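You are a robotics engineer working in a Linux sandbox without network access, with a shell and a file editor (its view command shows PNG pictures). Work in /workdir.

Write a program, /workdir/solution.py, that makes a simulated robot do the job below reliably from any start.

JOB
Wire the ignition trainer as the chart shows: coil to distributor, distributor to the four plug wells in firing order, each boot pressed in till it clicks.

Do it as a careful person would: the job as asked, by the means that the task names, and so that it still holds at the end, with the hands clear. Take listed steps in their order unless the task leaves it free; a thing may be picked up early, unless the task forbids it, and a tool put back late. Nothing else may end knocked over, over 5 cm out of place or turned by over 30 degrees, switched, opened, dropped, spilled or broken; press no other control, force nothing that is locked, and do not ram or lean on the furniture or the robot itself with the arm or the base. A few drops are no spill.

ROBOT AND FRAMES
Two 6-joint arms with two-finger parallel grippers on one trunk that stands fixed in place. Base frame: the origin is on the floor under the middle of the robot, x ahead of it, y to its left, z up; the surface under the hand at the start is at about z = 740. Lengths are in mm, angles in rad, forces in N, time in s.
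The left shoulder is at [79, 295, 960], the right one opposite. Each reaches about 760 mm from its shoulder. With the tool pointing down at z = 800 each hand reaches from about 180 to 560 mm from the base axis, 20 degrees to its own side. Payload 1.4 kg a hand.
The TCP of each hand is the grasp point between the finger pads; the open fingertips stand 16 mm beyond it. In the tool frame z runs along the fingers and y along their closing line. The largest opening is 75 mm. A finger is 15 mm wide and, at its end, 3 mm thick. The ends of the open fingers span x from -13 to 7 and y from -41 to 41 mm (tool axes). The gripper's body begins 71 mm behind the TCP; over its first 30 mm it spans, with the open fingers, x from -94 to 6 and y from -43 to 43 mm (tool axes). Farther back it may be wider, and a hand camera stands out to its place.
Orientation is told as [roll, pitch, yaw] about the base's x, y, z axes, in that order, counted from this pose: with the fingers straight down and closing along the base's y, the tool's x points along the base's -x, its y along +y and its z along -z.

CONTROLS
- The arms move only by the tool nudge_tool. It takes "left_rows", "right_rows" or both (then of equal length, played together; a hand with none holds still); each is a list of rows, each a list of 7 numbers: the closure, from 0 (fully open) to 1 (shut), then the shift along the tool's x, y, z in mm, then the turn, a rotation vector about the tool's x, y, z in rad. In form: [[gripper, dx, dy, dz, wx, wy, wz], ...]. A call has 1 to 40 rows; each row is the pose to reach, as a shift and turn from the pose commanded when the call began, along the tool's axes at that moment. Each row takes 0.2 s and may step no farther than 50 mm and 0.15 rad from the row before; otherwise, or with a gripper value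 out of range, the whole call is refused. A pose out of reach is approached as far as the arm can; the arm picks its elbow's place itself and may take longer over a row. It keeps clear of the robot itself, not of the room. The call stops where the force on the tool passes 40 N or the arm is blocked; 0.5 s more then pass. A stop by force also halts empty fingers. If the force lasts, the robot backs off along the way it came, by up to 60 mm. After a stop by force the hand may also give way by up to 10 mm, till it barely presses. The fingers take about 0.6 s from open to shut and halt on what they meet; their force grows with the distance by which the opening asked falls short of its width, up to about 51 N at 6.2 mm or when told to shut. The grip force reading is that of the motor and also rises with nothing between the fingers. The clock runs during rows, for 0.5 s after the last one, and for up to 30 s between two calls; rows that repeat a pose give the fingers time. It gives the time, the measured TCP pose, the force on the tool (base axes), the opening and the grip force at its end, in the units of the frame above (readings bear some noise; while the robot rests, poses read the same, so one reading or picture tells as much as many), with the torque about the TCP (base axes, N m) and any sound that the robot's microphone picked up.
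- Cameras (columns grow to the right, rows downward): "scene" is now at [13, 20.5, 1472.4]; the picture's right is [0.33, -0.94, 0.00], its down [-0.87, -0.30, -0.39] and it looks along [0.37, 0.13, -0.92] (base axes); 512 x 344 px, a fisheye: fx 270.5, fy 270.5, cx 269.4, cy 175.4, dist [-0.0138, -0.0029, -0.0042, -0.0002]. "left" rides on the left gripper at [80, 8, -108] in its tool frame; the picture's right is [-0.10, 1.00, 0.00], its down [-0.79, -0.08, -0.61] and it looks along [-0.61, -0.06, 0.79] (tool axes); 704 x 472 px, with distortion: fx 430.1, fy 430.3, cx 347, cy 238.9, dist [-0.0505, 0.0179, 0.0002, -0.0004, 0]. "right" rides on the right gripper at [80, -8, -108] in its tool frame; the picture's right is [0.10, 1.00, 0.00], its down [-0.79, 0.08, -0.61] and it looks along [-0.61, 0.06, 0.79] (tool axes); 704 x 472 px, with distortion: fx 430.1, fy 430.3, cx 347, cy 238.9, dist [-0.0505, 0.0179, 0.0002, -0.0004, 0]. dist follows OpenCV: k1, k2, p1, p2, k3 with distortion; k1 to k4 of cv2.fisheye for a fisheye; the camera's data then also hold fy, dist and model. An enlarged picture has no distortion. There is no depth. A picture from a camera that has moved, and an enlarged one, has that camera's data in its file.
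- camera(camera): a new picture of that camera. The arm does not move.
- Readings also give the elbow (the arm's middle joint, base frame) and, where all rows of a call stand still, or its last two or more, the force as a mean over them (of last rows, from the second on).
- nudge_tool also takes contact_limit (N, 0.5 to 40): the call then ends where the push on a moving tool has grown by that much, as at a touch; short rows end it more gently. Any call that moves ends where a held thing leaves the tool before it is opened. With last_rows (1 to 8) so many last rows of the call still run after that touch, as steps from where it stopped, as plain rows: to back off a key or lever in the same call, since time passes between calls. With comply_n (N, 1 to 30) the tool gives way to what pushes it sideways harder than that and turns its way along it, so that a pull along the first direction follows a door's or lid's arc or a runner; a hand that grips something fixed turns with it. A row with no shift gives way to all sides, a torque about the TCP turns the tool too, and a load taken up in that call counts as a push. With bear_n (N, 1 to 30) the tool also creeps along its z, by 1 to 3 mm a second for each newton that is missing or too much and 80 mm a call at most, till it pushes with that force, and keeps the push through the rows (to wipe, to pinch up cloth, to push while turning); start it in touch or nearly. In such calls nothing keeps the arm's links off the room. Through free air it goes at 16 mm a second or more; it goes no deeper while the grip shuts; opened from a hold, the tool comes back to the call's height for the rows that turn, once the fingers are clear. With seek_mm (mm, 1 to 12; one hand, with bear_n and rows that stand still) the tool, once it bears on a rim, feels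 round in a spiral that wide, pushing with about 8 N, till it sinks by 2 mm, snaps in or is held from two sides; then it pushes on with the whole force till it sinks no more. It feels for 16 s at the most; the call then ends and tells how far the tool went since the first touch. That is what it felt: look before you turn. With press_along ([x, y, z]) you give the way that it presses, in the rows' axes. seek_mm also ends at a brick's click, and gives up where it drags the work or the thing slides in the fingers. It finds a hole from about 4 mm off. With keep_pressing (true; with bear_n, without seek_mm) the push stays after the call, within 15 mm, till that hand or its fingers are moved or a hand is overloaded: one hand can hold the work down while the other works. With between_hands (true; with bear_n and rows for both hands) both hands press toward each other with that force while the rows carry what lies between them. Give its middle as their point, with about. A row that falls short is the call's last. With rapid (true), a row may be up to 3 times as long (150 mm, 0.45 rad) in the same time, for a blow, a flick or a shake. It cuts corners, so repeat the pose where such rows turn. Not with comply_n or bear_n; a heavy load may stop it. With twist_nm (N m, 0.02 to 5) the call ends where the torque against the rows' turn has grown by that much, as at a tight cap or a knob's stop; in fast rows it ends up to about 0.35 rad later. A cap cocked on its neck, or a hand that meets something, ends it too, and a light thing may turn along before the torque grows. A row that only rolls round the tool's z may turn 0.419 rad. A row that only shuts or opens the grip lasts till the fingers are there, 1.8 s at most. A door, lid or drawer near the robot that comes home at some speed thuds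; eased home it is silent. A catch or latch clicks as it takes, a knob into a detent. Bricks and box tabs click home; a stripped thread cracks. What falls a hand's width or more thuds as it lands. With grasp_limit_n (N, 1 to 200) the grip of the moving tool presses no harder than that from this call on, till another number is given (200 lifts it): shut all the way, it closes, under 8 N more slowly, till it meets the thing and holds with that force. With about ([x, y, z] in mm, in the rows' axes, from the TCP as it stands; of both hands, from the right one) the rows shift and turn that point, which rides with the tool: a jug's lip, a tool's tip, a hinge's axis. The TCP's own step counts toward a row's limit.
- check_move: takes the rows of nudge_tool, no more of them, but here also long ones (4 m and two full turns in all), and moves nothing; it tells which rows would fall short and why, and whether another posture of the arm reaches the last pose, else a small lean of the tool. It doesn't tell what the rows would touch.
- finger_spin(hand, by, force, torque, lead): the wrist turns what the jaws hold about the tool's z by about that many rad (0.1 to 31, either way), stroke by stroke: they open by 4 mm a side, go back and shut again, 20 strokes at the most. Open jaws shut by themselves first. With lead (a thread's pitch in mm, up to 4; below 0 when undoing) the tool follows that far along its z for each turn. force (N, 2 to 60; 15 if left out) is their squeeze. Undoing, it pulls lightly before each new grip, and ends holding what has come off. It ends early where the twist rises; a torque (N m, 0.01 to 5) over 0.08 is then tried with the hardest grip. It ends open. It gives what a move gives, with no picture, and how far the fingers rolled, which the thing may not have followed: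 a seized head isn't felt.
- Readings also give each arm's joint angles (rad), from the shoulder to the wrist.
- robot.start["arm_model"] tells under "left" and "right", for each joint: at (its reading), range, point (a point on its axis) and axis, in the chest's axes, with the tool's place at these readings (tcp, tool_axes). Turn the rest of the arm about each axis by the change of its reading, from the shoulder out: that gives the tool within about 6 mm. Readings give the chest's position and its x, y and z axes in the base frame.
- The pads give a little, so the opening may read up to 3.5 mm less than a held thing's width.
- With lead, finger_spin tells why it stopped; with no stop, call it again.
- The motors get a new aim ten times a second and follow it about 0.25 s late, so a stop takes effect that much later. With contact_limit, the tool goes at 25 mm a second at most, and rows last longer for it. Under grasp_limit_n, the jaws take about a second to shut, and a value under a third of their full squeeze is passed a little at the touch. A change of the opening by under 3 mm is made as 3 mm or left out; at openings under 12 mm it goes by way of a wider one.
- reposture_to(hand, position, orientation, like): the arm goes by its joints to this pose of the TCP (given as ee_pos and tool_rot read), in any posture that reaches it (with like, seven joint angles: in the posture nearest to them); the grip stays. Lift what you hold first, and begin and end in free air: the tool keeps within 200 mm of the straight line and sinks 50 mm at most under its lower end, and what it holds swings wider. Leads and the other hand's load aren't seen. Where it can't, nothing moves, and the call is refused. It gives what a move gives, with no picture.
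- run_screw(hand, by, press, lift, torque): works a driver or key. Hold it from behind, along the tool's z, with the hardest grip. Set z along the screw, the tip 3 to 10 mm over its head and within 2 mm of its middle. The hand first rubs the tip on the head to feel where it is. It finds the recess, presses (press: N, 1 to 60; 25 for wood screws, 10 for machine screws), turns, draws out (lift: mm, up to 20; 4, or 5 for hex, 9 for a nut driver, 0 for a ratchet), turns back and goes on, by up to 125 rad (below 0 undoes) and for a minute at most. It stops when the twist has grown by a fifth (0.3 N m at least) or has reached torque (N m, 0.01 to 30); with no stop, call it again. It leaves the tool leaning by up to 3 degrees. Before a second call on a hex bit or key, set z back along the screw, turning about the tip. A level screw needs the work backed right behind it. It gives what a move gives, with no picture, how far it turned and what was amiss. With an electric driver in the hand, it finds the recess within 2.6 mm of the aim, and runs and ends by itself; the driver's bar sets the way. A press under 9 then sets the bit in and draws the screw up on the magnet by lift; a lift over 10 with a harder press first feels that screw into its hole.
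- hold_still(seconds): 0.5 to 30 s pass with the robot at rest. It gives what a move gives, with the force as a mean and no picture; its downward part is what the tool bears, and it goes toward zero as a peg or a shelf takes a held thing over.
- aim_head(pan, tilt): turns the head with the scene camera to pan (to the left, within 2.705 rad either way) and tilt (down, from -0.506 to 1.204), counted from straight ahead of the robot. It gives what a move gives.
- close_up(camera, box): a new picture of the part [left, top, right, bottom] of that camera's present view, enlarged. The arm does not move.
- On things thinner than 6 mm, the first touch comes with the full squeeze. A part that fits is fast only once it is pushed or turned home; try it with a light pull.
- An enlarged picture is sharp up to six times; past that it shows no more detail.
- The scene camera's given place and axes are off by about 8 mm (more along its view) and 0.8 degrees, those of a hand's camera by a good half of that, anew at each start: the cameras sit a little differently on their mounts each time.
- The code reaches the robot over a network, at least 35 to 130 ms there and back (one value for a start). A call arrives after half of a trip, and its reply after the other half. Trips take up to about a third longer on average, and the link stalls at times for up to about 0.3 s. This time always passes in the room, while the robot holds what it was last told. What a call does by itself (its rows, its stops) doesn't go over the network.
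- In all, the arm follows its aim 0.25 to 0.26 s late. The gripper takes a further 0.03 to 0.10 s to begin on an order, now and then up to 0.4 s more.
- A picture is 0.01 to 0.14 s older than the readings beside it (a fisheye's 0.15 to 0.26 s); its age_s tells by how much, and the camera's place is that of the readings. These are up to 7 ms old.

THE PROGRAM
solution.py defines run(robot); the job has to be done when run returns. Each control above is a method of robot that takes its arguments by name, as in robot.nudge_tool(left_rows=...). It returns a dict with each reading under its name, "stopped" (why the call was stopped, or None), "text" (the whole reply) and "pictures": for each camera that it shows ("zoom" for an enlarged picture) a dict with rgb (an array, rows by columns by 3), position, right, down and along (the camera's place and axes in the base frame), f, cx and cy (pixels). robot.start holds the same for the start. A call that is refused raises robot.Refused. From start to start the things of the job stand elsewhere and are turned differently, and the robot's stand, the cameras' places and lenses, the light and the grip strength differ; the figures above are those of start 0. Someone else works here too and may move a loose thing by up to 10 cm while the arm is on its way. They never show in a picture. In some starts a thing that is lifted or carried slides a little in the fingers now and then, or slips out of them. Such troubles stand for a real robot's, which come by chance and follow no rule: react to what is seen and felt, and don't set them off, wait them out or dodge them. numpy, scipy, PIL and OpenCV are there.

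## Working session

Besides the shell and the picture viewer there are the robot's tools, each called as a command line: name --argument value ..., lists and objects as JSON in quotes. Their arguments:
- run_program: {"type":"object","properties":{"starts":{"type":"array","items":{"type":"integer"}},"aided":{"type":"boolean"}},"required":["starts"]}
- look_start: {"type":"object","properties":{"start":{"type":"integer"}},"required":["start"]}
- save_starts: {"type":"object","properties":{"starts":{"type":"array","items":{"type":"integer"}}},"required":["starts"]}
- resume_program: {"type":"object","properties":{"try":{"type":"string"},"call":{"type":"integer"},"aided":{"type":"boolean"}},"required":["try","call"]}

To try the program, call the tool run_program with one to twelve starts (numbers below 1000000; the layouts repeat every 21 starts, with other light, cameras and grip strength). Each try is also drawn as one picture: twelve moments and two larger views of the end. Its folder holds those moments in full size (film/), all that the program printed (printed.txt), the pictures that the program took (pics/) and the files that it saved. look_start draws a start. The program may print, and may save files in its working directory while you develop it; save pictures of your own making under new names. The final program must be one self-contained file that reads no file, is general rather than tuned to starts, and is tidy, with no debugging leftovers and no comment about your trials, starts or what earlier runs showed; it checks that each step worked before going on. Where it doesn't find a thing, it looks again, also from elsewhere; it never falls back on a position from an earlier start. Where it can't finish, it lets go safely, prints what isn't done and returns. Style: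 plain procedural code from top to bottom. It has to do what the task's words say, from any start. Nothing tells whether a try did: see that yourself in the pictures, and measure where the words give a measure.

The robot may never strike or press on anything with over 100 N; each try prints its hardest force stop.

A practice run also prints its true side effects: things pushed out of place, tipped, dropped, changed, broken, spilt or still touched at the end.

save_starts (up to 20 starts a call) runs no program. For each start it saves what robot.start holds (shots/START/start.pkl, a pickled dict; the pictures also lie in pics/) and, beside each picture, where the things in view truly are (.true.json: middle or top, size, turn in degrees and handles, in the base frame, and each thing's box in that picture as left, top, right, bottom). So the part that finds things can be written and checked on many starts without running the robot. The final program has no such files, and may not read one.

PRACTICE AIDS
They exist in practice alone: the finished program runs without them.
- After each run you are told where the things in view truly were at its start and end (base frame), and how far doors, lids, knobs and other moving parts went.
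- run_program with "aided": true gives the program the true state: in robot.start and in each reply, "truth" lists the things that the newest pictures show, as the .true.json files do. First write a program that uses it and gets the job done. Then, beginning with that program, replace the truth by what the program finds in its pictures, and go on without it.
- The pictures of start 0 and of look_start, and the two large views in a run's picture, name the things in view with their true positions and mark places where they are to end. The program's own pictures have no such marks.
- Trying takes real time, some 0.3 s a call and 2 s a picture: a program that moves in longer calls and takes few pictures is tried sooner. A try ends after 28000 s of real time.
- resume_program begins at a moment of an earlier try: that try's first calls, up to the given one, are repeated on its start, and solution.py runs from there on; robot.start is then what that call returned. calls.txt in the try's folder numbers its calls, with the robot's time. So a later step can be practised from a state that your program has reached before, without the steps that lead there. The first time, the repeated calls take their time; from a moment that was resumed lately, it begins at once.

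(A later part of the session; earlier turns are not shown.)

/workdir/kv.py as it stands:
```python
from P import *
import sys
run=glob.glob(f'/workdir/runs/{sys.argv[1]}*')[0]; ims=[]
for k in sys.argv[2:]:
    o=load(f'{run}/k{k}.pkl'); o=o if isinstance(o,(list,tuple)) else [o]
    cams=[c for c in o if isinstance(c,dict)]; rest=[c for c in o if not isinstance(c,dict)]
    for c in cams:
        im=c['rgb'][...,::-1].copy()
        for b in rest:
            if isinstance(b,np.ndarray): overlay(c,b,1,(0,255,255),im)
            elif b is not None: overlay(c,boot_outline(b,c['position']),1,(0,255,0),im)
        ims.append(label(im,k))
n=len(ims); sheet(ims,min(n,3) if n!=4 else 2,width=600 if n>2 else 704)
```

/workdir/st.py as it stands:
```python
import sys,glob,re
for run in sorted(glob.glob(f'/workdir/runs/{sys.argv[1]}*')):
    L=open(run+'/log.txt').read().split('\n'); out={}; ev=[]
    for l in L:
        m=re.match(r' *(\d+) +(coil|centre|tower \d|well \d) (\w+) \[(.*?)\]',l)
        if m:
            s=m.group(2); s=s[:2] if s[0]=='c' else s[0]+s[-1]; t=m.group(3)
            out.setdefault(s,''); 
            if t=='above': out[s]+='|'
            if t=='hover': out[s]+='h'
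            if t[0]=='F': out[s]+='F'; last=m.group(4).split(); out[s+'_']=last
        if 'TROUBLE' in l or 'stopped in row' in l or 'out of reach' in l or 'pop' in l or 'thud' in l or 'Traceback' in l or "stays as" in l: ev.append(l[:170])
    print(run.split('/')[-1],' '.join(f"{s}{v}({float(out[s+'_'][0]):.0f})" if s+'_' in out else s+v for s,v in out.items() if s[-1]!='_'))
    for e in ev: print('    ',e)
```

run_program --starts '[58,59,23,26,29,33]'

```text
start 58: the program ran to its end; ended at 937 s after 540 calls; force stops 0; side effects: none; picture: runs/056_start58/film.png
truly, at the start (base frame, mm): blue coil lead middle [322.0, 243.0, 745.0]; short boot middle [312.0, 391.0, 749.0], turned 4.0 degrees; short boot middle [332.0, 96.0, 749.0], turned -176.0 degrees; shortest red lead middle [323.0, -194.0, 745.0]; short boot middle [330.0, -27.0, 749.0], turned -1.0 degrees; long boot middle [318.0, -372.0, 749.0], turned 178.0 degrees; short red lead middle [306.0, -2.0, 745.0]; short boot middle [308.0, 210.0, 749.0], turned 7.0 degrees; long boot middle [304.0, -226.0, 749.0], turned 4.0 degrees; long red lead middle [250.0, -95.0, 744.0]; short boot middle [246.0, 177.0, 749.0], turned 3.0 degrees; long boot middle [254.0, -378.0, 749.0], turned -179.0 degrees; longest red lead middle [204.0, -35.0, 744.0]; short boot middle [199.0, 288.0, 749.0], turned 101.0 degrees; long boot middle [208.0, -368.0, 749.0], turned 1.0 degrees
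truly, at the end (base frame, mm): blue coil lead middle [455.0, 180.0, 934.0]; short boot middle [445.0, 228.0, 851.0], turned -40.0 degrees; short boot middle [446.0, 123.0, 857.0], turned -150.0 degrees; shortest red lead middle [442.0, 53.0, 923.0]; short boot middle [420.0, 99.0, 843.0], turned 8.0 degrees; long boot middle [445.0, -3.0, 812.0], turned -129.0 degrees; short red lead middle [445.0, -3.0, 938.0]; short boot middle [470.0, 98.0, 843.0], turned 3.0 degrees; long boot middle [445.0, -91.0, 812.0], turned -144.0 degrees; long red lead middle [439.0, -19.0, 953.0]; short boot middle [420.0, 148.0, 843.0], turned -30.0 degrees; long boot middle [445.0, -178.0, 812.0], turned 118.0 degrees; longest red lead middle [436.0, -54.0, 962.0]; long boot middle [445.0, -267.0, 812.0], turned -167.0 degrees; thermostat carton middle [275.0, 635.0, 754.0], turned -84.0 degrees; oil seal carton middle [375.0, 632.0, 749.0], turned -95.0 degrees
truly, parts that move: brown kit box left front ear turns from 90 (shut) to 0 (open) degrees: -0 at the start, -0 to -0 on the way, -0 at the end
All five leads are plugged in.

start 59: the program ran to its end; ended at 963 s after 552 calls; force stops 1, the hardest at 40 N; side effects: none; picture: runs/056_start59/film.png
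truly, at the start (base frame, mm): blue coil lead middle [322.0, 277.0, 745.0]; short boot middle [308.0, 424.0, 749.0], turned 3.0 degrees; short boot middle [343.0, 131.0, 749.0], turned -169.0 degrees; shortest red lead middle [338.0, -180.0, 745.0]; short boot middle [323.0, -13.0, 749.0], turned 7.0 degrees; long boot middle [356.0, -357.0, 749.0], turned -174.0 degrees; short red lead middle [301.0, 5.0, 746.0]; short boot middle [284.0, 217.0, 753.0], turned -180.0 degrees; long boot middle [308.0, -218.0, 749.0], turned 0.0 degrees; long red lead middle [265.0, 94.0, 746.0]; short boot middle [268.0, 366.0, 749.0], turned 2.0 degrees; long boot middle [246.0, -188.0, 750.0], turned -142.0 degrees; longest red lead middle [244.0, -6.0, 744.0]; short boot middle [207.0, 314.0, 749.0], turned 5.0 degrees; long boot middle [288.0, -336.0, 749.0], turned 8.0 degrees
truly, at the end (base frame, mm): blue coil lead middle [456.0, 229.0, 934.0]; short boot middle [445.0, 278.0, 851.0], turned -26.0 degrees; short boot middle [446.0, 173.0, 857.0], turned -165.0 degrees; shortest red lead middle [450.0, 105.0, 921.0]; short boot middle [420.0, 149.0, 843.0], turned 6.0 degrees; long boot middle [445.0, 47.0, 812.0], turned -131.0 degrees; short red lead middle [450.0, 51.0, 939.0]; short boot middle [470.0, 148.0, 843.0], turned 6.0 degrees; long boot middle [445.0, -41.0, 812.0], turned -144.0 degrees; long red lead middle [440.0, 31.0, 953.0]; short boot middle [421.0, 198.0, 843.0], turned -14.0 degrees; long boot middle [445.0, -129.0, 812.0], turned 115.0 degrees; longest red lead middle [437.0, -2.0, 962.0]; long boot middle [445.0, -217.0, 812.0], turned -149.0 degrees; thermostat carton middle [275.0, 685.0, 754.0], turned -84.0 degrees; oil seal carton middle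 [375.0, 682.0, 749.0], turned -95.0 degrees
truly, parts that move: brown kit box left front ear turns from 90 (shut) to 0 (open) degrees: -0 at the start, -0 to -0 on the way, -0 at the end
All five leads are plugged in.

start 23: the program ran to its end; ended at 996 s after 587 calls; force stops 0; side effects: none; picture: runs/056_start23/film.png
truly, at the start (base frame, mm): blue coil lead middle [322.0, 165.0, 745.0]; short boot middle [302.0, 311.0, 749.0], turned -172.0 degrees; short boot middle [341.0, 18.0, 749.0], turned 8.0 degrees; shortest red lead middle [347.0, -313.0, 745.0]; short boot middle [328.0, -147.0, 749.0], turned 8.0 degrees; long boot middle [370.0, -490.0, 749.0], turned -173.0 degrees; short red lead middle [267.0, -119.0, 748.0]; short boot middle [208.0, 84.0, 750.0], turned -72.0 degrees; long boot middle [297.0, -340.0, 749.0], turned -180.0 degrees; long red lead middle [264.0, -98.0, 744.0]; short boot middle [302.0, 171.0, 749.0], turned -14.0 degrees; long boot middle [276.0, -379.0, 749.0], turned -173.0 degrees; longest red lead middle [237.0, -157.0, 744.0]; short boot middle [224.0, 166.0, 749.0], turned 19.0 degrees; long boot middle [253.0, -489.0, 749.0], turned 5.0 degrees; wiring chart middle [683.0, -44.0, 873.0], turned -90.0 degrees
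truly, at the end (base frame, mm): blue coil lead middle [455.0, 127.0, 934.0]; short boot middle [446.0, 177.0, 851.0], turned -35.0 degrees; short boot middle [446.0, 73.0, 857.0], turned -161.0 degrees; shortest red lead middle [443.0, 3.0, 923.0]; short boot middle [420.0, 49.0, 843.0], turned -17.0 degrees; long boot middle [446.0, -53.0, 812.0], turned -121.0 degrees; short red lead middle [447.0, -53.0, 938.0]; short boot middle [470.0, 48.0, 843.0], turned 13.0 degrees; long boot middle [445.0, -141.0, 812.0], turned -149.0 degrees; long red lead middle [447.0, -71.0, 953.0]; short boot middle [421.0, 98.0, 843.0], turned -45.0 degrees; long boot middle [445.0, -229.0, 812.0], turned 139.0 degrees; longest red lead middle [428.0, -105.0, 956.0]; long boot middle [445.0, -317.0, 812.0], turned 75.0 degrees; thermostat carton middle [275.0, 585.0, 754.0], turned -84.0 degrees; brown kit box left front ear middle [245.0, 749.0, 741.0], turned to -0.0 degrees (shut 90.0, open 0.0)
truly, parts that move: brown kit box left front ear turns from 90 (shut) to 0 (open) degrees: -0 at the start, -0 to -0 on the way, -0 at the end
All five leads are plugged in.

start 26: the program ran to its end; ended at 1161 s after 612 calls; force stops 1, the hardest at 40 N; side effects: none; picture: runs/056_start26/film.png
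truly, at the start (base frame, mm): blue coil lead middle [345.0, 169.0, 745.0]; short boot middle [311.0, 312.0, 749.0], turned 13.0 degrees; short boot middle [381.0, 26.0, 749.0], turned -166.0 degrees; shortest red lead middle [384.0, -209.0, 745.0]; short boot middle [394.0, -42.0, 749.0], turned 1.0 degrees; long boot middle [375.0, -387.0, 749.0], turned -2.0 degrees; short red lead middle [361.0, -73.0, 748.0]; short boot middle [380.0, 138.0, 749.0], turned 174.0 degrees; long boot middle [367.0, -295.0, 749.0], turned 3.0 degrees; long red lead middle [313.0, -45.0, 744.0]; short boot middle [318.0, 228.0, 749.0], turned 0.0 degrees; long boot middle [313.0, -328.0, 749.0], turned 180.0 degrees; longest red lead middle [283.0, 81.0, 744.0]; short boot middle [303.0, 403.0, 749.0], turned 170.0 degrees; long boot middle [262.0, -251.0, 749.0], turned -3.0 degrees
truly, at the end (base frame, mm): blue coil lead middle [507.0, 175.0, 934.0]; short boot middle [495.0, 227.0, 851.0], turned -25.0 degrees; short boot middle [496.0, 123.0, 857.0], turned -175.0 degrees; shortest red lead middle [490.0, 49.0, 924.0]; short boot middle [470.0, 99.0, 843.0], turned -80.0 degrees; long boot middle [495.0, -3.0, 812.0], turned -109.0 degrees; short red lead middle [498.0, 0.0, 937.0]; short boot middle [520.0, 98.0, 843.0], turned 90.0 degrees; long boot middle [495.0, -91.0, 812.0], turned 108.0 degrees; long red lead middle [480.0, -15.0, 953.0]; short boot middle [470.0, 147.0, 843.0], turned 57.0 degrees; long boot middle [495.0, -179.0, 812.0], turned -147.0 degrees; longest red lead middle [493.0, -58.0, 962.0]; long boot middle [495.0, -267.0, 812.0], turned 86.0 degrees; thermostat carton middle [325.0, 635.0, 754.0], turned -84.0 degrees; brown kit box left front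 ear middle [295.0, 799.0, 741.0], turned to -0.0 degrees (shut 90.0, open 0.0)
truly, parts that move: brown kit box left front ear turns from 90 (shut) to 0 (open) degrees: -0 at the start, -0 to -0 on the way, -0 at the end
Setback: the right hand has missed a boot.
Setback: the right hand has missed a boot.
Setback: the right hand has missed a boot.
Setback: the right hand has missed a boot.
Setback: the right hand has missed a boot.
All five leads are plugged in.

start 29: the program ran to its end; ended at 1001 s after 572 calls; force stops 0; side effects: none; picture: runs/056_start29/film.png
truly, at the start (base frame, mm): blue coil lead middle [427.0, 233.0, 745.0]; short boot middle [415.0, 380.0, 749.0], turned 6.0 degrees; short boot middle [439.0, 86.0, 749.0], turned -176.0 degrees; shortest red lead middle [397.0, -237.0, 745.0]; short boot middle [442.0, -76.0, 749.0], turned -15.0 degrees; long boot middle [358.0, -411.0, 749.0], turned 169.0 degrees; short red lead middle [430.0, -98.0, 751.0]; short boot middle [393.0, 111.0, 749.0], turned -170.0 degrees; long boot middle [475.0, -316.0, 759.0], turned 20.0 degrees; long red lead middle [358.0, -20.0, 744.0]; short boot middle [358.0, 253.0, 749.0], turned 2.0 degrees; long boot middle [358.0, -303.0, 749.0], turned 180.0 degrees; longest red lead middle [311.0, 57.0, 744.0]; short boot middle [313.0, 379.0, 749.0], turned 100.0 degrees; long boot middle [310.0, -276.0, 749.0], turned 0.0 degrees
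truly, at the end (base frame, mm): blue coil lead middle [555.0, 175.0, 934.0]; short boot middle [545.0, 123.0, 857.0], turned 28.0 degrees; short boot middle [546.0, 227.0, 851.0], turned 139.0 degrees; shortest red lead middle [549.0, 55.0, 921.0]; short boot middle [520.0, 99.0, 843.0], turned -13.0 degrees; long boot middle [546.0, -3.0, 812.0], turned -123.0 degrees; short red lead middle [549.0, -1.0, 939.0]; short boot middle [570.0, 98.0, 843.0], turned 0.0 degrees; long boot middle [545.0, -91.0, 812.0], turned -121.0 degrees; long red lead middle [542.0, -21.0, 953.0]; short boot middle [521.0, 148.0, 843.0], turned -31.0 degrees; long boot middle [545.0, -178.0, 812.0], turned 122.0 degrees; longest red lead middle [532.0, -54.0, 958.0]; long boot middle [545.0, -266.0, 812.0], turned 93.0 degrees; thermostat carton middle [375.0, 635.0, 754.0], turned -84.0 degrees; brown kit box left front ear middle [345.0, 799.0, 741.0], turned to -0.0 degrees (shut 90.0, open 0.0)
truly, parts that move: brown kit box left side turns from 90 (shut) to 0 (open) degrees: 0 at the start, 0 to 0 on the way, 0 at the end; brown kit box left front ear turns from 90 (shut) to 0 (open) degrees: -0 at the start, -0 to -0 on the way, -0 at the end
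Setback: the right hand has missed a boot.
All five leads are plugged in.

start 33: the program ran to its end; ended at 969 s after 548 calls; force stops 1, the hardest at 40 N; side effects: none; picture: runs/056_start33/film.png
truly, at the start (base frame, mm): blue coil lead middle [437.0, 251.0, 745.0]; short boot middle [439.0, 399.0, 749.0], turned 0.0 degrees; short boot middle [435.0, 104.0, 749.0], turned 179.0 degrees; shortest red lead middle [416.0, -133.0, 745.0]; short boot middle [458.0, 29.0, 749.0], turned -15.0 degrees; long boot middle [389.0, -309.0, 749.0], turned 174.0 degrees; short red lead middle [413.0, 29.0, 748.0]; short boot middle [376.0, 239.0, 749.0], turned 6.0 degrees; long boot middle [452.0, -191.0, 749.0], turned -170.0 degrees; long red lead middle [362.0, 36.0, 744.0]; short boot middle [365.0, 308.0, 749.0], turned 1.0 degrees; long boot middle [358.0, -247.0, 749.0], turned 179.0 degrees; longest red lead middle [312.0, 59.0, 744.0]; short boot middle [319.0, 381.0, 749.0], turned 99.0 degrees; long boot middle [305.0, -274.0, 749.0], turned -1.0 degrees
truly, at the end (base frame, mm): blue coil lead middle [554.0, 226.0, 935.0]; short boot middle [545.0, 278.0, 851.0], turned -52.0 degrees; short boot middle [546.0, 173.0, 857.0], turned -145.0 degrees; shortest red lead middle [549.0, 104.0, 921.0]; short boot middle [520.0, 149.0, 843.0], turned -10.0 degrees; long boot middle [545.0, 47.0, 812.0], turned -125.0 degrees; short red lead middle [549.0, 51.0, 938.0]; short boot middle [570.0, 148.0, 842.0], turned 10.0 degrees; long boot middle [545.0, -41.0, 812.0], turned -144.0 degrees; long red lead middle [542.0, 29.0, 953.0]; short boot middle [520.0, 198.0, 843.0], turned -17.0 degrees; long boot middle [545.0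, -129.0, 812.0], turned 119.0 degrees; longest red lead middle [529.0, -3.0, 957.0]; long boot middle [545.0, -217.0, 812.0], turned 93.0 degrees; thermostat carton middle [375.0, 685.0, 754.0], turned -84.0 degrees; oil seal carton middle [475.0, 682.0, 749.0], turned -95.0 degrees
All five leads are plugged in.
```

```bash
cd /workdir; python st.py 056 | cut -c1-200
```

```text
056_start23 ce|hF(-0) co|hF(2) w1|hF(3) t1|hF(-0) w3|hhF(2) t3|hFF(3) w4|hF(3) t4|hF(-1) w2|hF(3) t2|hF(0)
      328   ! nudge_tool stopped in row 17 (left hand): the arm was blocked; the commanded pose is now the measured one ["left hand out of reach, approached as far as the arm 
056_start26 ce|hF(0) co|hF(1) w1|hF(3) t1|hF(0) w3|hF(3) t3|hF(1) w4|hF(3) t4|hF(-2) w2|hF(4) t2|hF(2)
      101   ! nudge_tool stopped in row 14 (right hand): the force on the tool passed its limit at 40 N (the readings are from after the stop); the commanded pose is now the m
      151 TROUBLE the right hand has missed a boot [k41]
      166   ! nudge_tool None ['right hand out of reach, approached as far as the arm can: row 1 (row 1: joint 6 at its end (1 is at the shoulder); short by 0.0 mm and 0.07 ra
      169 TROUBLE the right hand has missed a boot [k44]
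      181 TROUBLE the right hand has missed a boot [k47]
      194 TROUBLE the right hand has missed a boot [k50]
      207 TROUBLE the right hand has missed a boot [k53]
056_start29 ce|hF(0) co|hF(1) w1|hF(2) t1|hF(0) w3|hF(1) t3|hF(1) w4|hF(1) t4|hF(-1) w2|hF(-1) t2|hF(0)
      437 TROUBLE the right hand has missed a boot [k120]
056_start33 ce|hF(0) co|hF(0) w1|hF(3) t1|hF(-0) w3|hF(4) t3|hF(-2) w4|hF(3) t4|hF(0) w2|hF(3) t2|hF(1)
       79   ! nudge_tool stopped in row 14 (right hand): the force on the tool passed its limit at 40 N (the readings are from after the stop); the commanded pose is now the m
056_start58 ce|hF(-0) co|hF(1) w1|hF(3) t1|hF(0) w3|hF(2) t3|hF(-1) w4|hF(3) t4|hF(-0) w2|hF(3) t2|hF(-0)
056_start59 ce|hF(-0) co|hF(2) w1|hF(3) t1|hF(0) w3|hF(1) t3|hF(-1) w4|hF(3) t4|hF(0) w2|hF(3) t2|hF(0)
       91   ! nudge_tool stopped in row 15 (right hand): the force on the tool passed its limit at 40 N (the readings are from after the stop); the commanded pose is now the m
```

```bash
cd /workdir && awk '$1>=135 && $1<=260' runs/056_start26/log.txt | grep -v "trainer\| aim\|spot\| low \|hanging" | cut -c1-190 | head -90; python kv.py 056_start26 39 40 43 46 49 52
```

```text
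 135 back True [ 0.33 -1.09  1.26] [-1.4, -0.5, 1.7] 
 135 STEP lead 1 [] 273.8 
 135 CHECKPOINT begin1135 
 142 survey ['l0.9:31.0', 'l0.7:21.0', 'l0.9:41.0', 's0.7:21.0', 's0.9:31.0', 'l0.5:11.0', 's0.8:11.0', 's0.8:41.0'] {} [k39]
 142 option right long [ 326.92 -559.72  749.01] 1.07 12.34 0.99 0.49 0.78 
 142 option right long [ 326.92 -559.72  749.01] -1.57 17.74 0.99 0.49 0.78 
 142 option right short [ 325.65 -165.06  749.01] 1.07 18.24 1.0 0.76 0.71 
 142 option right short [ 325.65 -165.06  749.01] 1.57 19.59 1.0 0.76 0.71 
 142 option right short [ 325.65 -165.06  749.01] -1.57 16.85 1.0 0.76 0.71 
 145 lying right 0.72 [-2.07 -3.13  1.61] [ 0.1  -1.   -0.01] [ 0.12 -0.99  0.  ] [k40]
 147 at grip [ 4.05 -1.1  -4.24] [0.   0.01 0.01] 
 148 opening 0.0 38.2 
 151 TROUBLE the right hand has missed a boot [k41]
 151 STEP lead 1 [] 312.3 
 151 CHECKPOINT begin1151 
 157 survey ['l0.9:21.0', 'l0.7:31.0', 'l0.9:41.0', 'l0.6:10.7', 's0.8:21.0', 's0.8:31.0', 's0.8:11.0', 's0.8:41.0', 'l0.4:10.3'] {} [k42]
 157 option right long [ 318.38 -569.06  749.08] 1.07 16.15 0.66 0.6 0.44 
 157 option right long [ 318.38 -569.06  749.08] -1.57 19.44 0.66 0.6 0.44 
 157 option right short [ 330.39 -179.41  749.01] 1.07 21.59 1.0 0.79 1.3 
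 157 option right short [ 330.39 -179.41  749.01] 1.57 22.78 1.0 0.79 1.3 
 157 option right short [ 330.39 -179.41  749.01] -1.57 20.14 1.0 0.79 1.3 
 157 option right long [ 304.41 -574.2   749.03] 1.0 23.1 0.34 0.37 0.99 
 157 option right long [ 304.41 -574.2   749.03] 1.57 35.02 0.34 0.37 0.99 
 157 option right long [ 304.41 -574.2   749.03] -1.57 31.42 0.34 0.37 0.99 
 161 lying right 0.66 [ 0.84 -2.64  2.93] [ 0.24 -0.97  0.03] [ 0.22 -0.97  0.  ] [k43]
 164 at grip [  6.92   9.59 -21.18] [-0.01  0.03 -0.06] 
 165 opening 0.0 38.5 
 166   ! nudge_tool None ['right hand out of reach, approached as far as the arm can: row 1 (row 1: joint 6 at its end (1 is at the shoulder); short by 0.0 mm and 0.07 rad)'] 
 169 TROUBLE the right hand has missed a boot [k44]
 169 STEP lead 1 [] 349.7 
 169 CHECKPOINT begin1169 
 175 survey ['l0.7:31.0', 'l0.9:41.0', 'l0.9:21.0', 'l0.5:11.0', 's0.8:21.0', 's0.8:11.0', 's0.8:31.0', 's0.8:41.0'] {} [k45]
 175 option right long [ 301.14 -572.68  748.98] 1.0 9.25 0.99 0.51 0.72 
 175 option right long [ 301.14 -572.68  748.98] 1.57 21.22 0.99 0.51 0.72 
 175 option right long [ 301.14 -572.68  748.98] -1.57 17.66 0.99 0.51 0.72 
 175 option right short [ 324.22 -179.28  748.98] 1.07 18.7 1.0 0.78 0.8 
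 175 option right short [ 324.22 -179.28  748.98] 1.57 20.06 1.0 0.78 0.8 
 175 option right short [ 324.22 -179.28  748.98] -1.57 17.32 1.0 0.78 0.8 
 178 lying right 0.61 [ 8.93 -2.05  2.79] [ 0.17 -0.98  0.06] [ 0.02 -1.   -0.  ] [k46]
 178 at grip [  3.6   -7.79 -67.26] [-0.08 -0.06  0.13] 
 179 opening 0.0 38.9 
 181 TROUBLE the right hand has missed a boot [k47]
 181 STEP lead 1 [] 376.0 
 181 CHECKPOINT begin1181 
 187 survey ['l0.7:31.0', 'l0.9:41.0', 'l0.9:21.0', 's0.8:21.0', 'l0.5:11.0', 's0.8:11.0', 's0.8:31.0', 's0.8:41.0'] {} [k48]
 187 option right long [ 301.1  -572.42  748.99] 1.0 12.08 0.99 0.52 0.71 
 187 option right long [ 301.1  -572.42  748.99] 1.57 24.05 0.99 0.52 0.71 
 187 option right long [ 301.1  -572.42  748.99] -1.57 20.51 0.99 0.52 0.71 
 187 option right short [ 324.19 -179.31  748.99] 1.07 18.76 1.0 0.77 0.81 
 187 option right short [ 324.19 -179.31  748.99] 1.57 20.1 1.0 0.77 0.81 
 187 option right short [ 324.19 -179.31  748.99] -1.57 17.37 1.0 0.77 0.81 
 190 lying right 0.6 [ 9.05 -2.12  2.37] [ 0.16 -0.99  0.06] [ 0.02 -1.   -0.  ] [k49]
 190 at grip [  2.05  -3.51 -66.1 ] [-0.08 -0.06  0.12] 
 191 opening 0.0 38.3 
 194 TROUBLE the right hand has missed a boot [k50]
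 194 STEP lead 1 [] 403.1 
 194 CHECKPOINT begin1194 
 200 survey ['l0.7:31.0', 'l0.9:41.0', 'l0.9:21.0', 'l0.5:11.0', 's0.8:21.0', 's0.8:11.0', 's0.8:31.0', 's0.8:41.0'] {} [k51]
 200 option right long [ 301.03 -572.7   748.98] 1.0 15.18 0.99 0.52 0.73 
 200 option right long [ 301.03 -572.7   748.98] 1.57 27.15 0.99 0.52 0.73 
 200 option right long [ 301.03 -572.7   748.98] -1.57 23.6 0.99 0.52 0.73 
 200 option right short [ 324.15 -179.31  748.99] 1.07 18.84 1.0 0.75 0.81 
 200 option right short [ 324.15 -179.31  748.99] 1.57 20.19 1.0 0.75 0.81 
 200 option right short [ 324.15 -179.31  748.99] -1.57 17.46 1.0 0.75 0.81 
 203 lying right 0.57 [ 7.93 -2.41  2.23] [ 0.15 -0.99  0.04] [ 0.02 -1.   -0.  ] [k52]
 203 at grip [ -0.1   -3.25 -65.19] [-0.08 -0.04  0.11] 
 204 opening 0.0 38.5 
 207 TROUBLE the right hand has missed a boot [k53]
 207 STEP lead 1 [] 430.1 
 207 CHECKPOINT begin1207 
 213 survey ['l0.6:31.0', 'l0.9:41.0', 'l0.9:21.0', 'l0.5:11.0', 's0.8:21.0', 's0.8:11.0', 's0.8:31.0', 's0.8:41.0'] {} [k54]
 213 option right long [ 301.35 -571.81  748.99] 1.0 17.8 0.99 0.51 0.66 
 213 option right long [ 301.35 -571.81  748.99] 1.57 29.8 0.99 0.51 0.66 
 213 option right long [ 301.35 -571.81  748.99] -1.57 26.31 0.99 0.51 0.66 
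 213 option right short [ 324.26 -179.27  748.98] 1.07 18.74 1.0 0.77 0.81 
 213 option right short [ 324.26 -179.27  748.98] 1.57 20.1 1.0 0.77 0.81 
 213 option right short [ 324.26 -179.27  748.98] -1.57 17.36 1.0 0.77 0.81 
 216 lying right 0.86 [ 0.16 -0.56 -0.15] [0.11 0.99 0.  ] [ 0.1  1.  -0. ] [k55]
 218 at grip [-1.01 -1.61 -4.33] [ 0.01  0.   -0.  ] 
 219 opening 10.3 49.5 
 220 STEP lead 1 ['right'] 460.0 
 220 lay 2.65 [-165.  -90.  754.] [-0.06 -1.   -0.  ] [ 0.06  1.   -0.  ] [-0. -0. -1.] 
 220 hoist 0.33 [ 313.78 -118.34 1008.68] [-0.02 -0.29 -0.96] [ 0.66 -0.37 -0.66] 0.32 
 220 haul 0.0 49.52 81.98 [83.36 89.33] 0.04 
 221 haul 0.0 196.82 67.57 [89.23 67.57] 0.01 
 222 haul 0.0 30.0 64.65 [67.82 64.65] 0.04 
 226 STEP lead 1 [] 482.3 
 226 CHECKPOINT begin1226 
 232 survey ['l0.9:31.0', 'l0.9:41.0', 'l0.9:21.0', 'l0.8:11.0', 's0.8:21.0', 's0.8:11.0', 's0.8:31.0', 's0.8:41.0'] {'3': 2} [k56]
 232 option left long [ 328.15 -320.98  748.99] -1.1 22.43 0.99 0.77 0.97 
```

View /workdir/v/m.png

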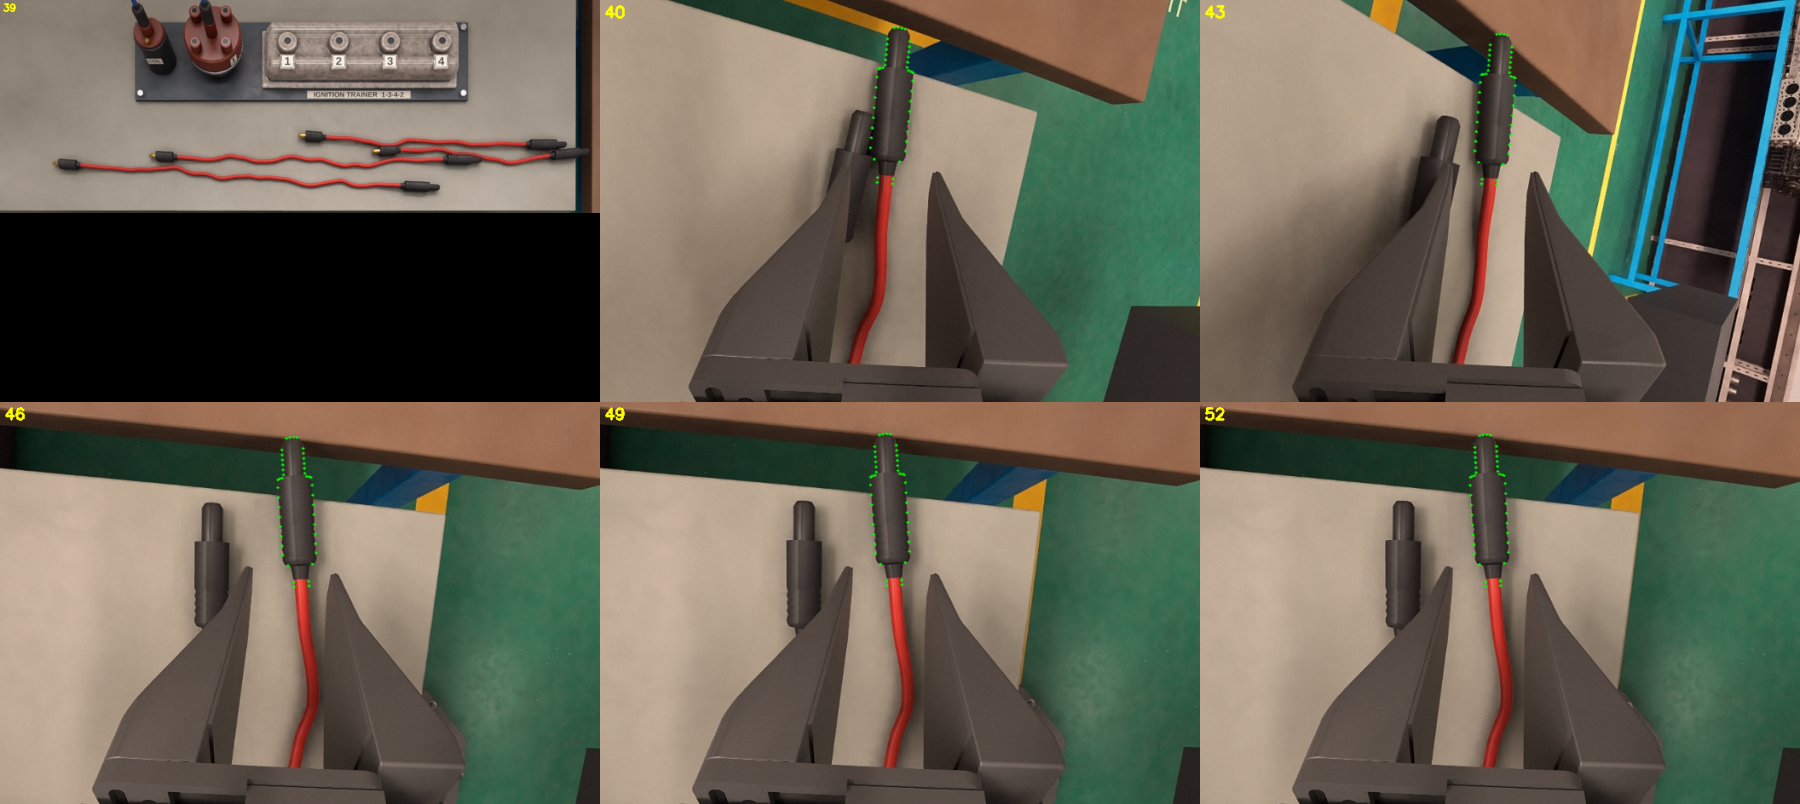

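```bash
cd /workdir && awk '$1<=135' runs/056_start26/log.txt | grep "STEP\|survey\|lay\|hoist\|haul\|option\|TROUBLE" | cut -c1-170 | head -70; awk '$1>=226 && $1<=330' runs/056_start26/log.txt | grep "STEP\|survey\|lay\|hoist\|TROUBLE" | cut -c1-170;  python kv.py 056_start26 $(grep survey runs/056_start26/log.txt | grep -o 'k[0-9]*\]' | tr -d 'k]' | head -4 | tr '\n' ' ') 56 $(grep survey runs/056_start26/log.txt | grep -o 'k[0-9]*\]' | tr -d 'k]' | tail -3 | tr '\n' ' ')
```

```text
  32 STEP coil lead [] 78.9 
  37 survey ['l0.9:11.0', 'l0.8:21.0', 'l0.9:31.0', 's0.8:21.0', 'l0.9:41.0', 's0.8:d1.0', 's0.7:11.0', 's0.7:d1.0', 's0.7:31.0', 's0.8:41.0'] {'d': 1, '1': 1} [k11]
  37 option left long [ 364.48 -330.69  749.  ] -1.1 28.0 0.99 0.82 0.14 
  37 option right long [ 364.48 -330.69  749.  ] 1.07 14.9 0.99 0.82 0.14 
  37 option right long [ 364.48 -330.69  749.  ] 1.57 15.37 0.99 0.82 0.14 
  37 option right long [ 364.48 -330.69  749.  ] -1.57 15.64 0.99 0.82 0.14 
  37 option left short [379.69 154.03 748.95] 1.07 17.13 0.99 0.84 0.24 
  37 option left short [379.69 154.03 748.95] 1.57 16.87 0.99 0.84 0.24 
  37 option left short [379.69 154.03 748.95] -1.57 17.87 0.99 0.84 0.24 
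  37 option right short [379.69 154.03 748.95] -1.1 20.56 0.99 0.84 0.24 
  44 STEP coil lead ['right'] 106.9 
  44 lay 4.96 [-165. -570.  754.] [-0.  1. -0.] [ 0. -1. -0.] [ 0.   -0.48 -0.88] 
  44 hoist 0.32 [ 336.71 -208.29 1102.39] [-0.01  0.12 -0.99] [ 0.61 -0.11 -0.79] 0.3 
  44 haul 0.0 54.95 44.74 [ 44.74 146.36] 0.05 
  45 haul 0.0 281.77 105.18 [145.25 105.18] 0.01 
  46 haul 0.0 30.0 60.18 [105.51  60.18] 0.06 
  50 STEP coil lead [] 131.9 
  56 survey ['l0.9:31.0', 'l0.7:21.0', 'l0.9:41.0', 's0.8:d1.0', 's0.8:d1.0', 's0.7:21.0', 's0.7:31.0', 'l0.5:11.0', 's0.8:11.0', 's0.8:41.0'] {} [k13]
  56 option left short [305.8  327.19 749.02] 1.07 4.52 1.0 0.83 0.58 
  56 option left short [305.8  327.19 749.02] 1.57 12.07 1.0 0.83 0.58 
  56 option left short [305.8  327.19 749.02] -1.57 13.07 1.0 0.83 0.58 
  56 option left short [383.29  -1.31 748.99] -1.57 10.4 1.0 0.78 0.1 
  56 option right short [383.29  -1.31 748.99] 1.17 5.8 1.0 0.78 0.1 
  56 option right short [383.29  -1.31 748.99] 1.57 10.69 1.0 0.78 0.1 
  56 option right short [383.29  -1.31 748.99] -1.57 13.74 1.0 0.78 0.1 
  64 STEP coil lead ['left'] 164.2 
  65 hoist 0.19 [ 340.47  203.19 1009.36] [-0.03 -0.48 -0.88] [ 0.26  0.06 -0.96] 0.36 
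  65 haul 0.0 43.75 77.83 [ 77.83 133.47] 0.03 
  83 STEP coil lead ['left', 'right'] 200.7 
 109 STEP coil lead ['left'] 237.3 
 135 STEP lead 1 [] 273.8 
 226 STEP lead 1 [] 482.3 
 232 survey ['l0.9:31.0', 'l0.9:41.0', 'l0.9:21.0', 'l0.8:11.0', 's0.8:21.0', 's0.8:11.0', 's0.8:31.0', 's0.8:41.0'] {'3': 2} [k56]
 240 STEP lead 1 ['left'] 514.0 
 241 hoist 0.24 [ 339.08  198.28 1064.96] [-0.02 -0.29 -0.96] [ 0.4  -0.04 -0.92] 0.32 
 258 STEP lead 1 ['left', 'right'] 550.1 
 289 STEP lead 1 ['left'] 596.9 
 318 STEP lead 3 [] 637.4 
 325 survey ['l0.9:31.0', 'l0.9:41.0', 'l0.9:21.0', 's0.8:21.0', 's0.8:31.0', 's0.8:41.0'] {} [k82]
```

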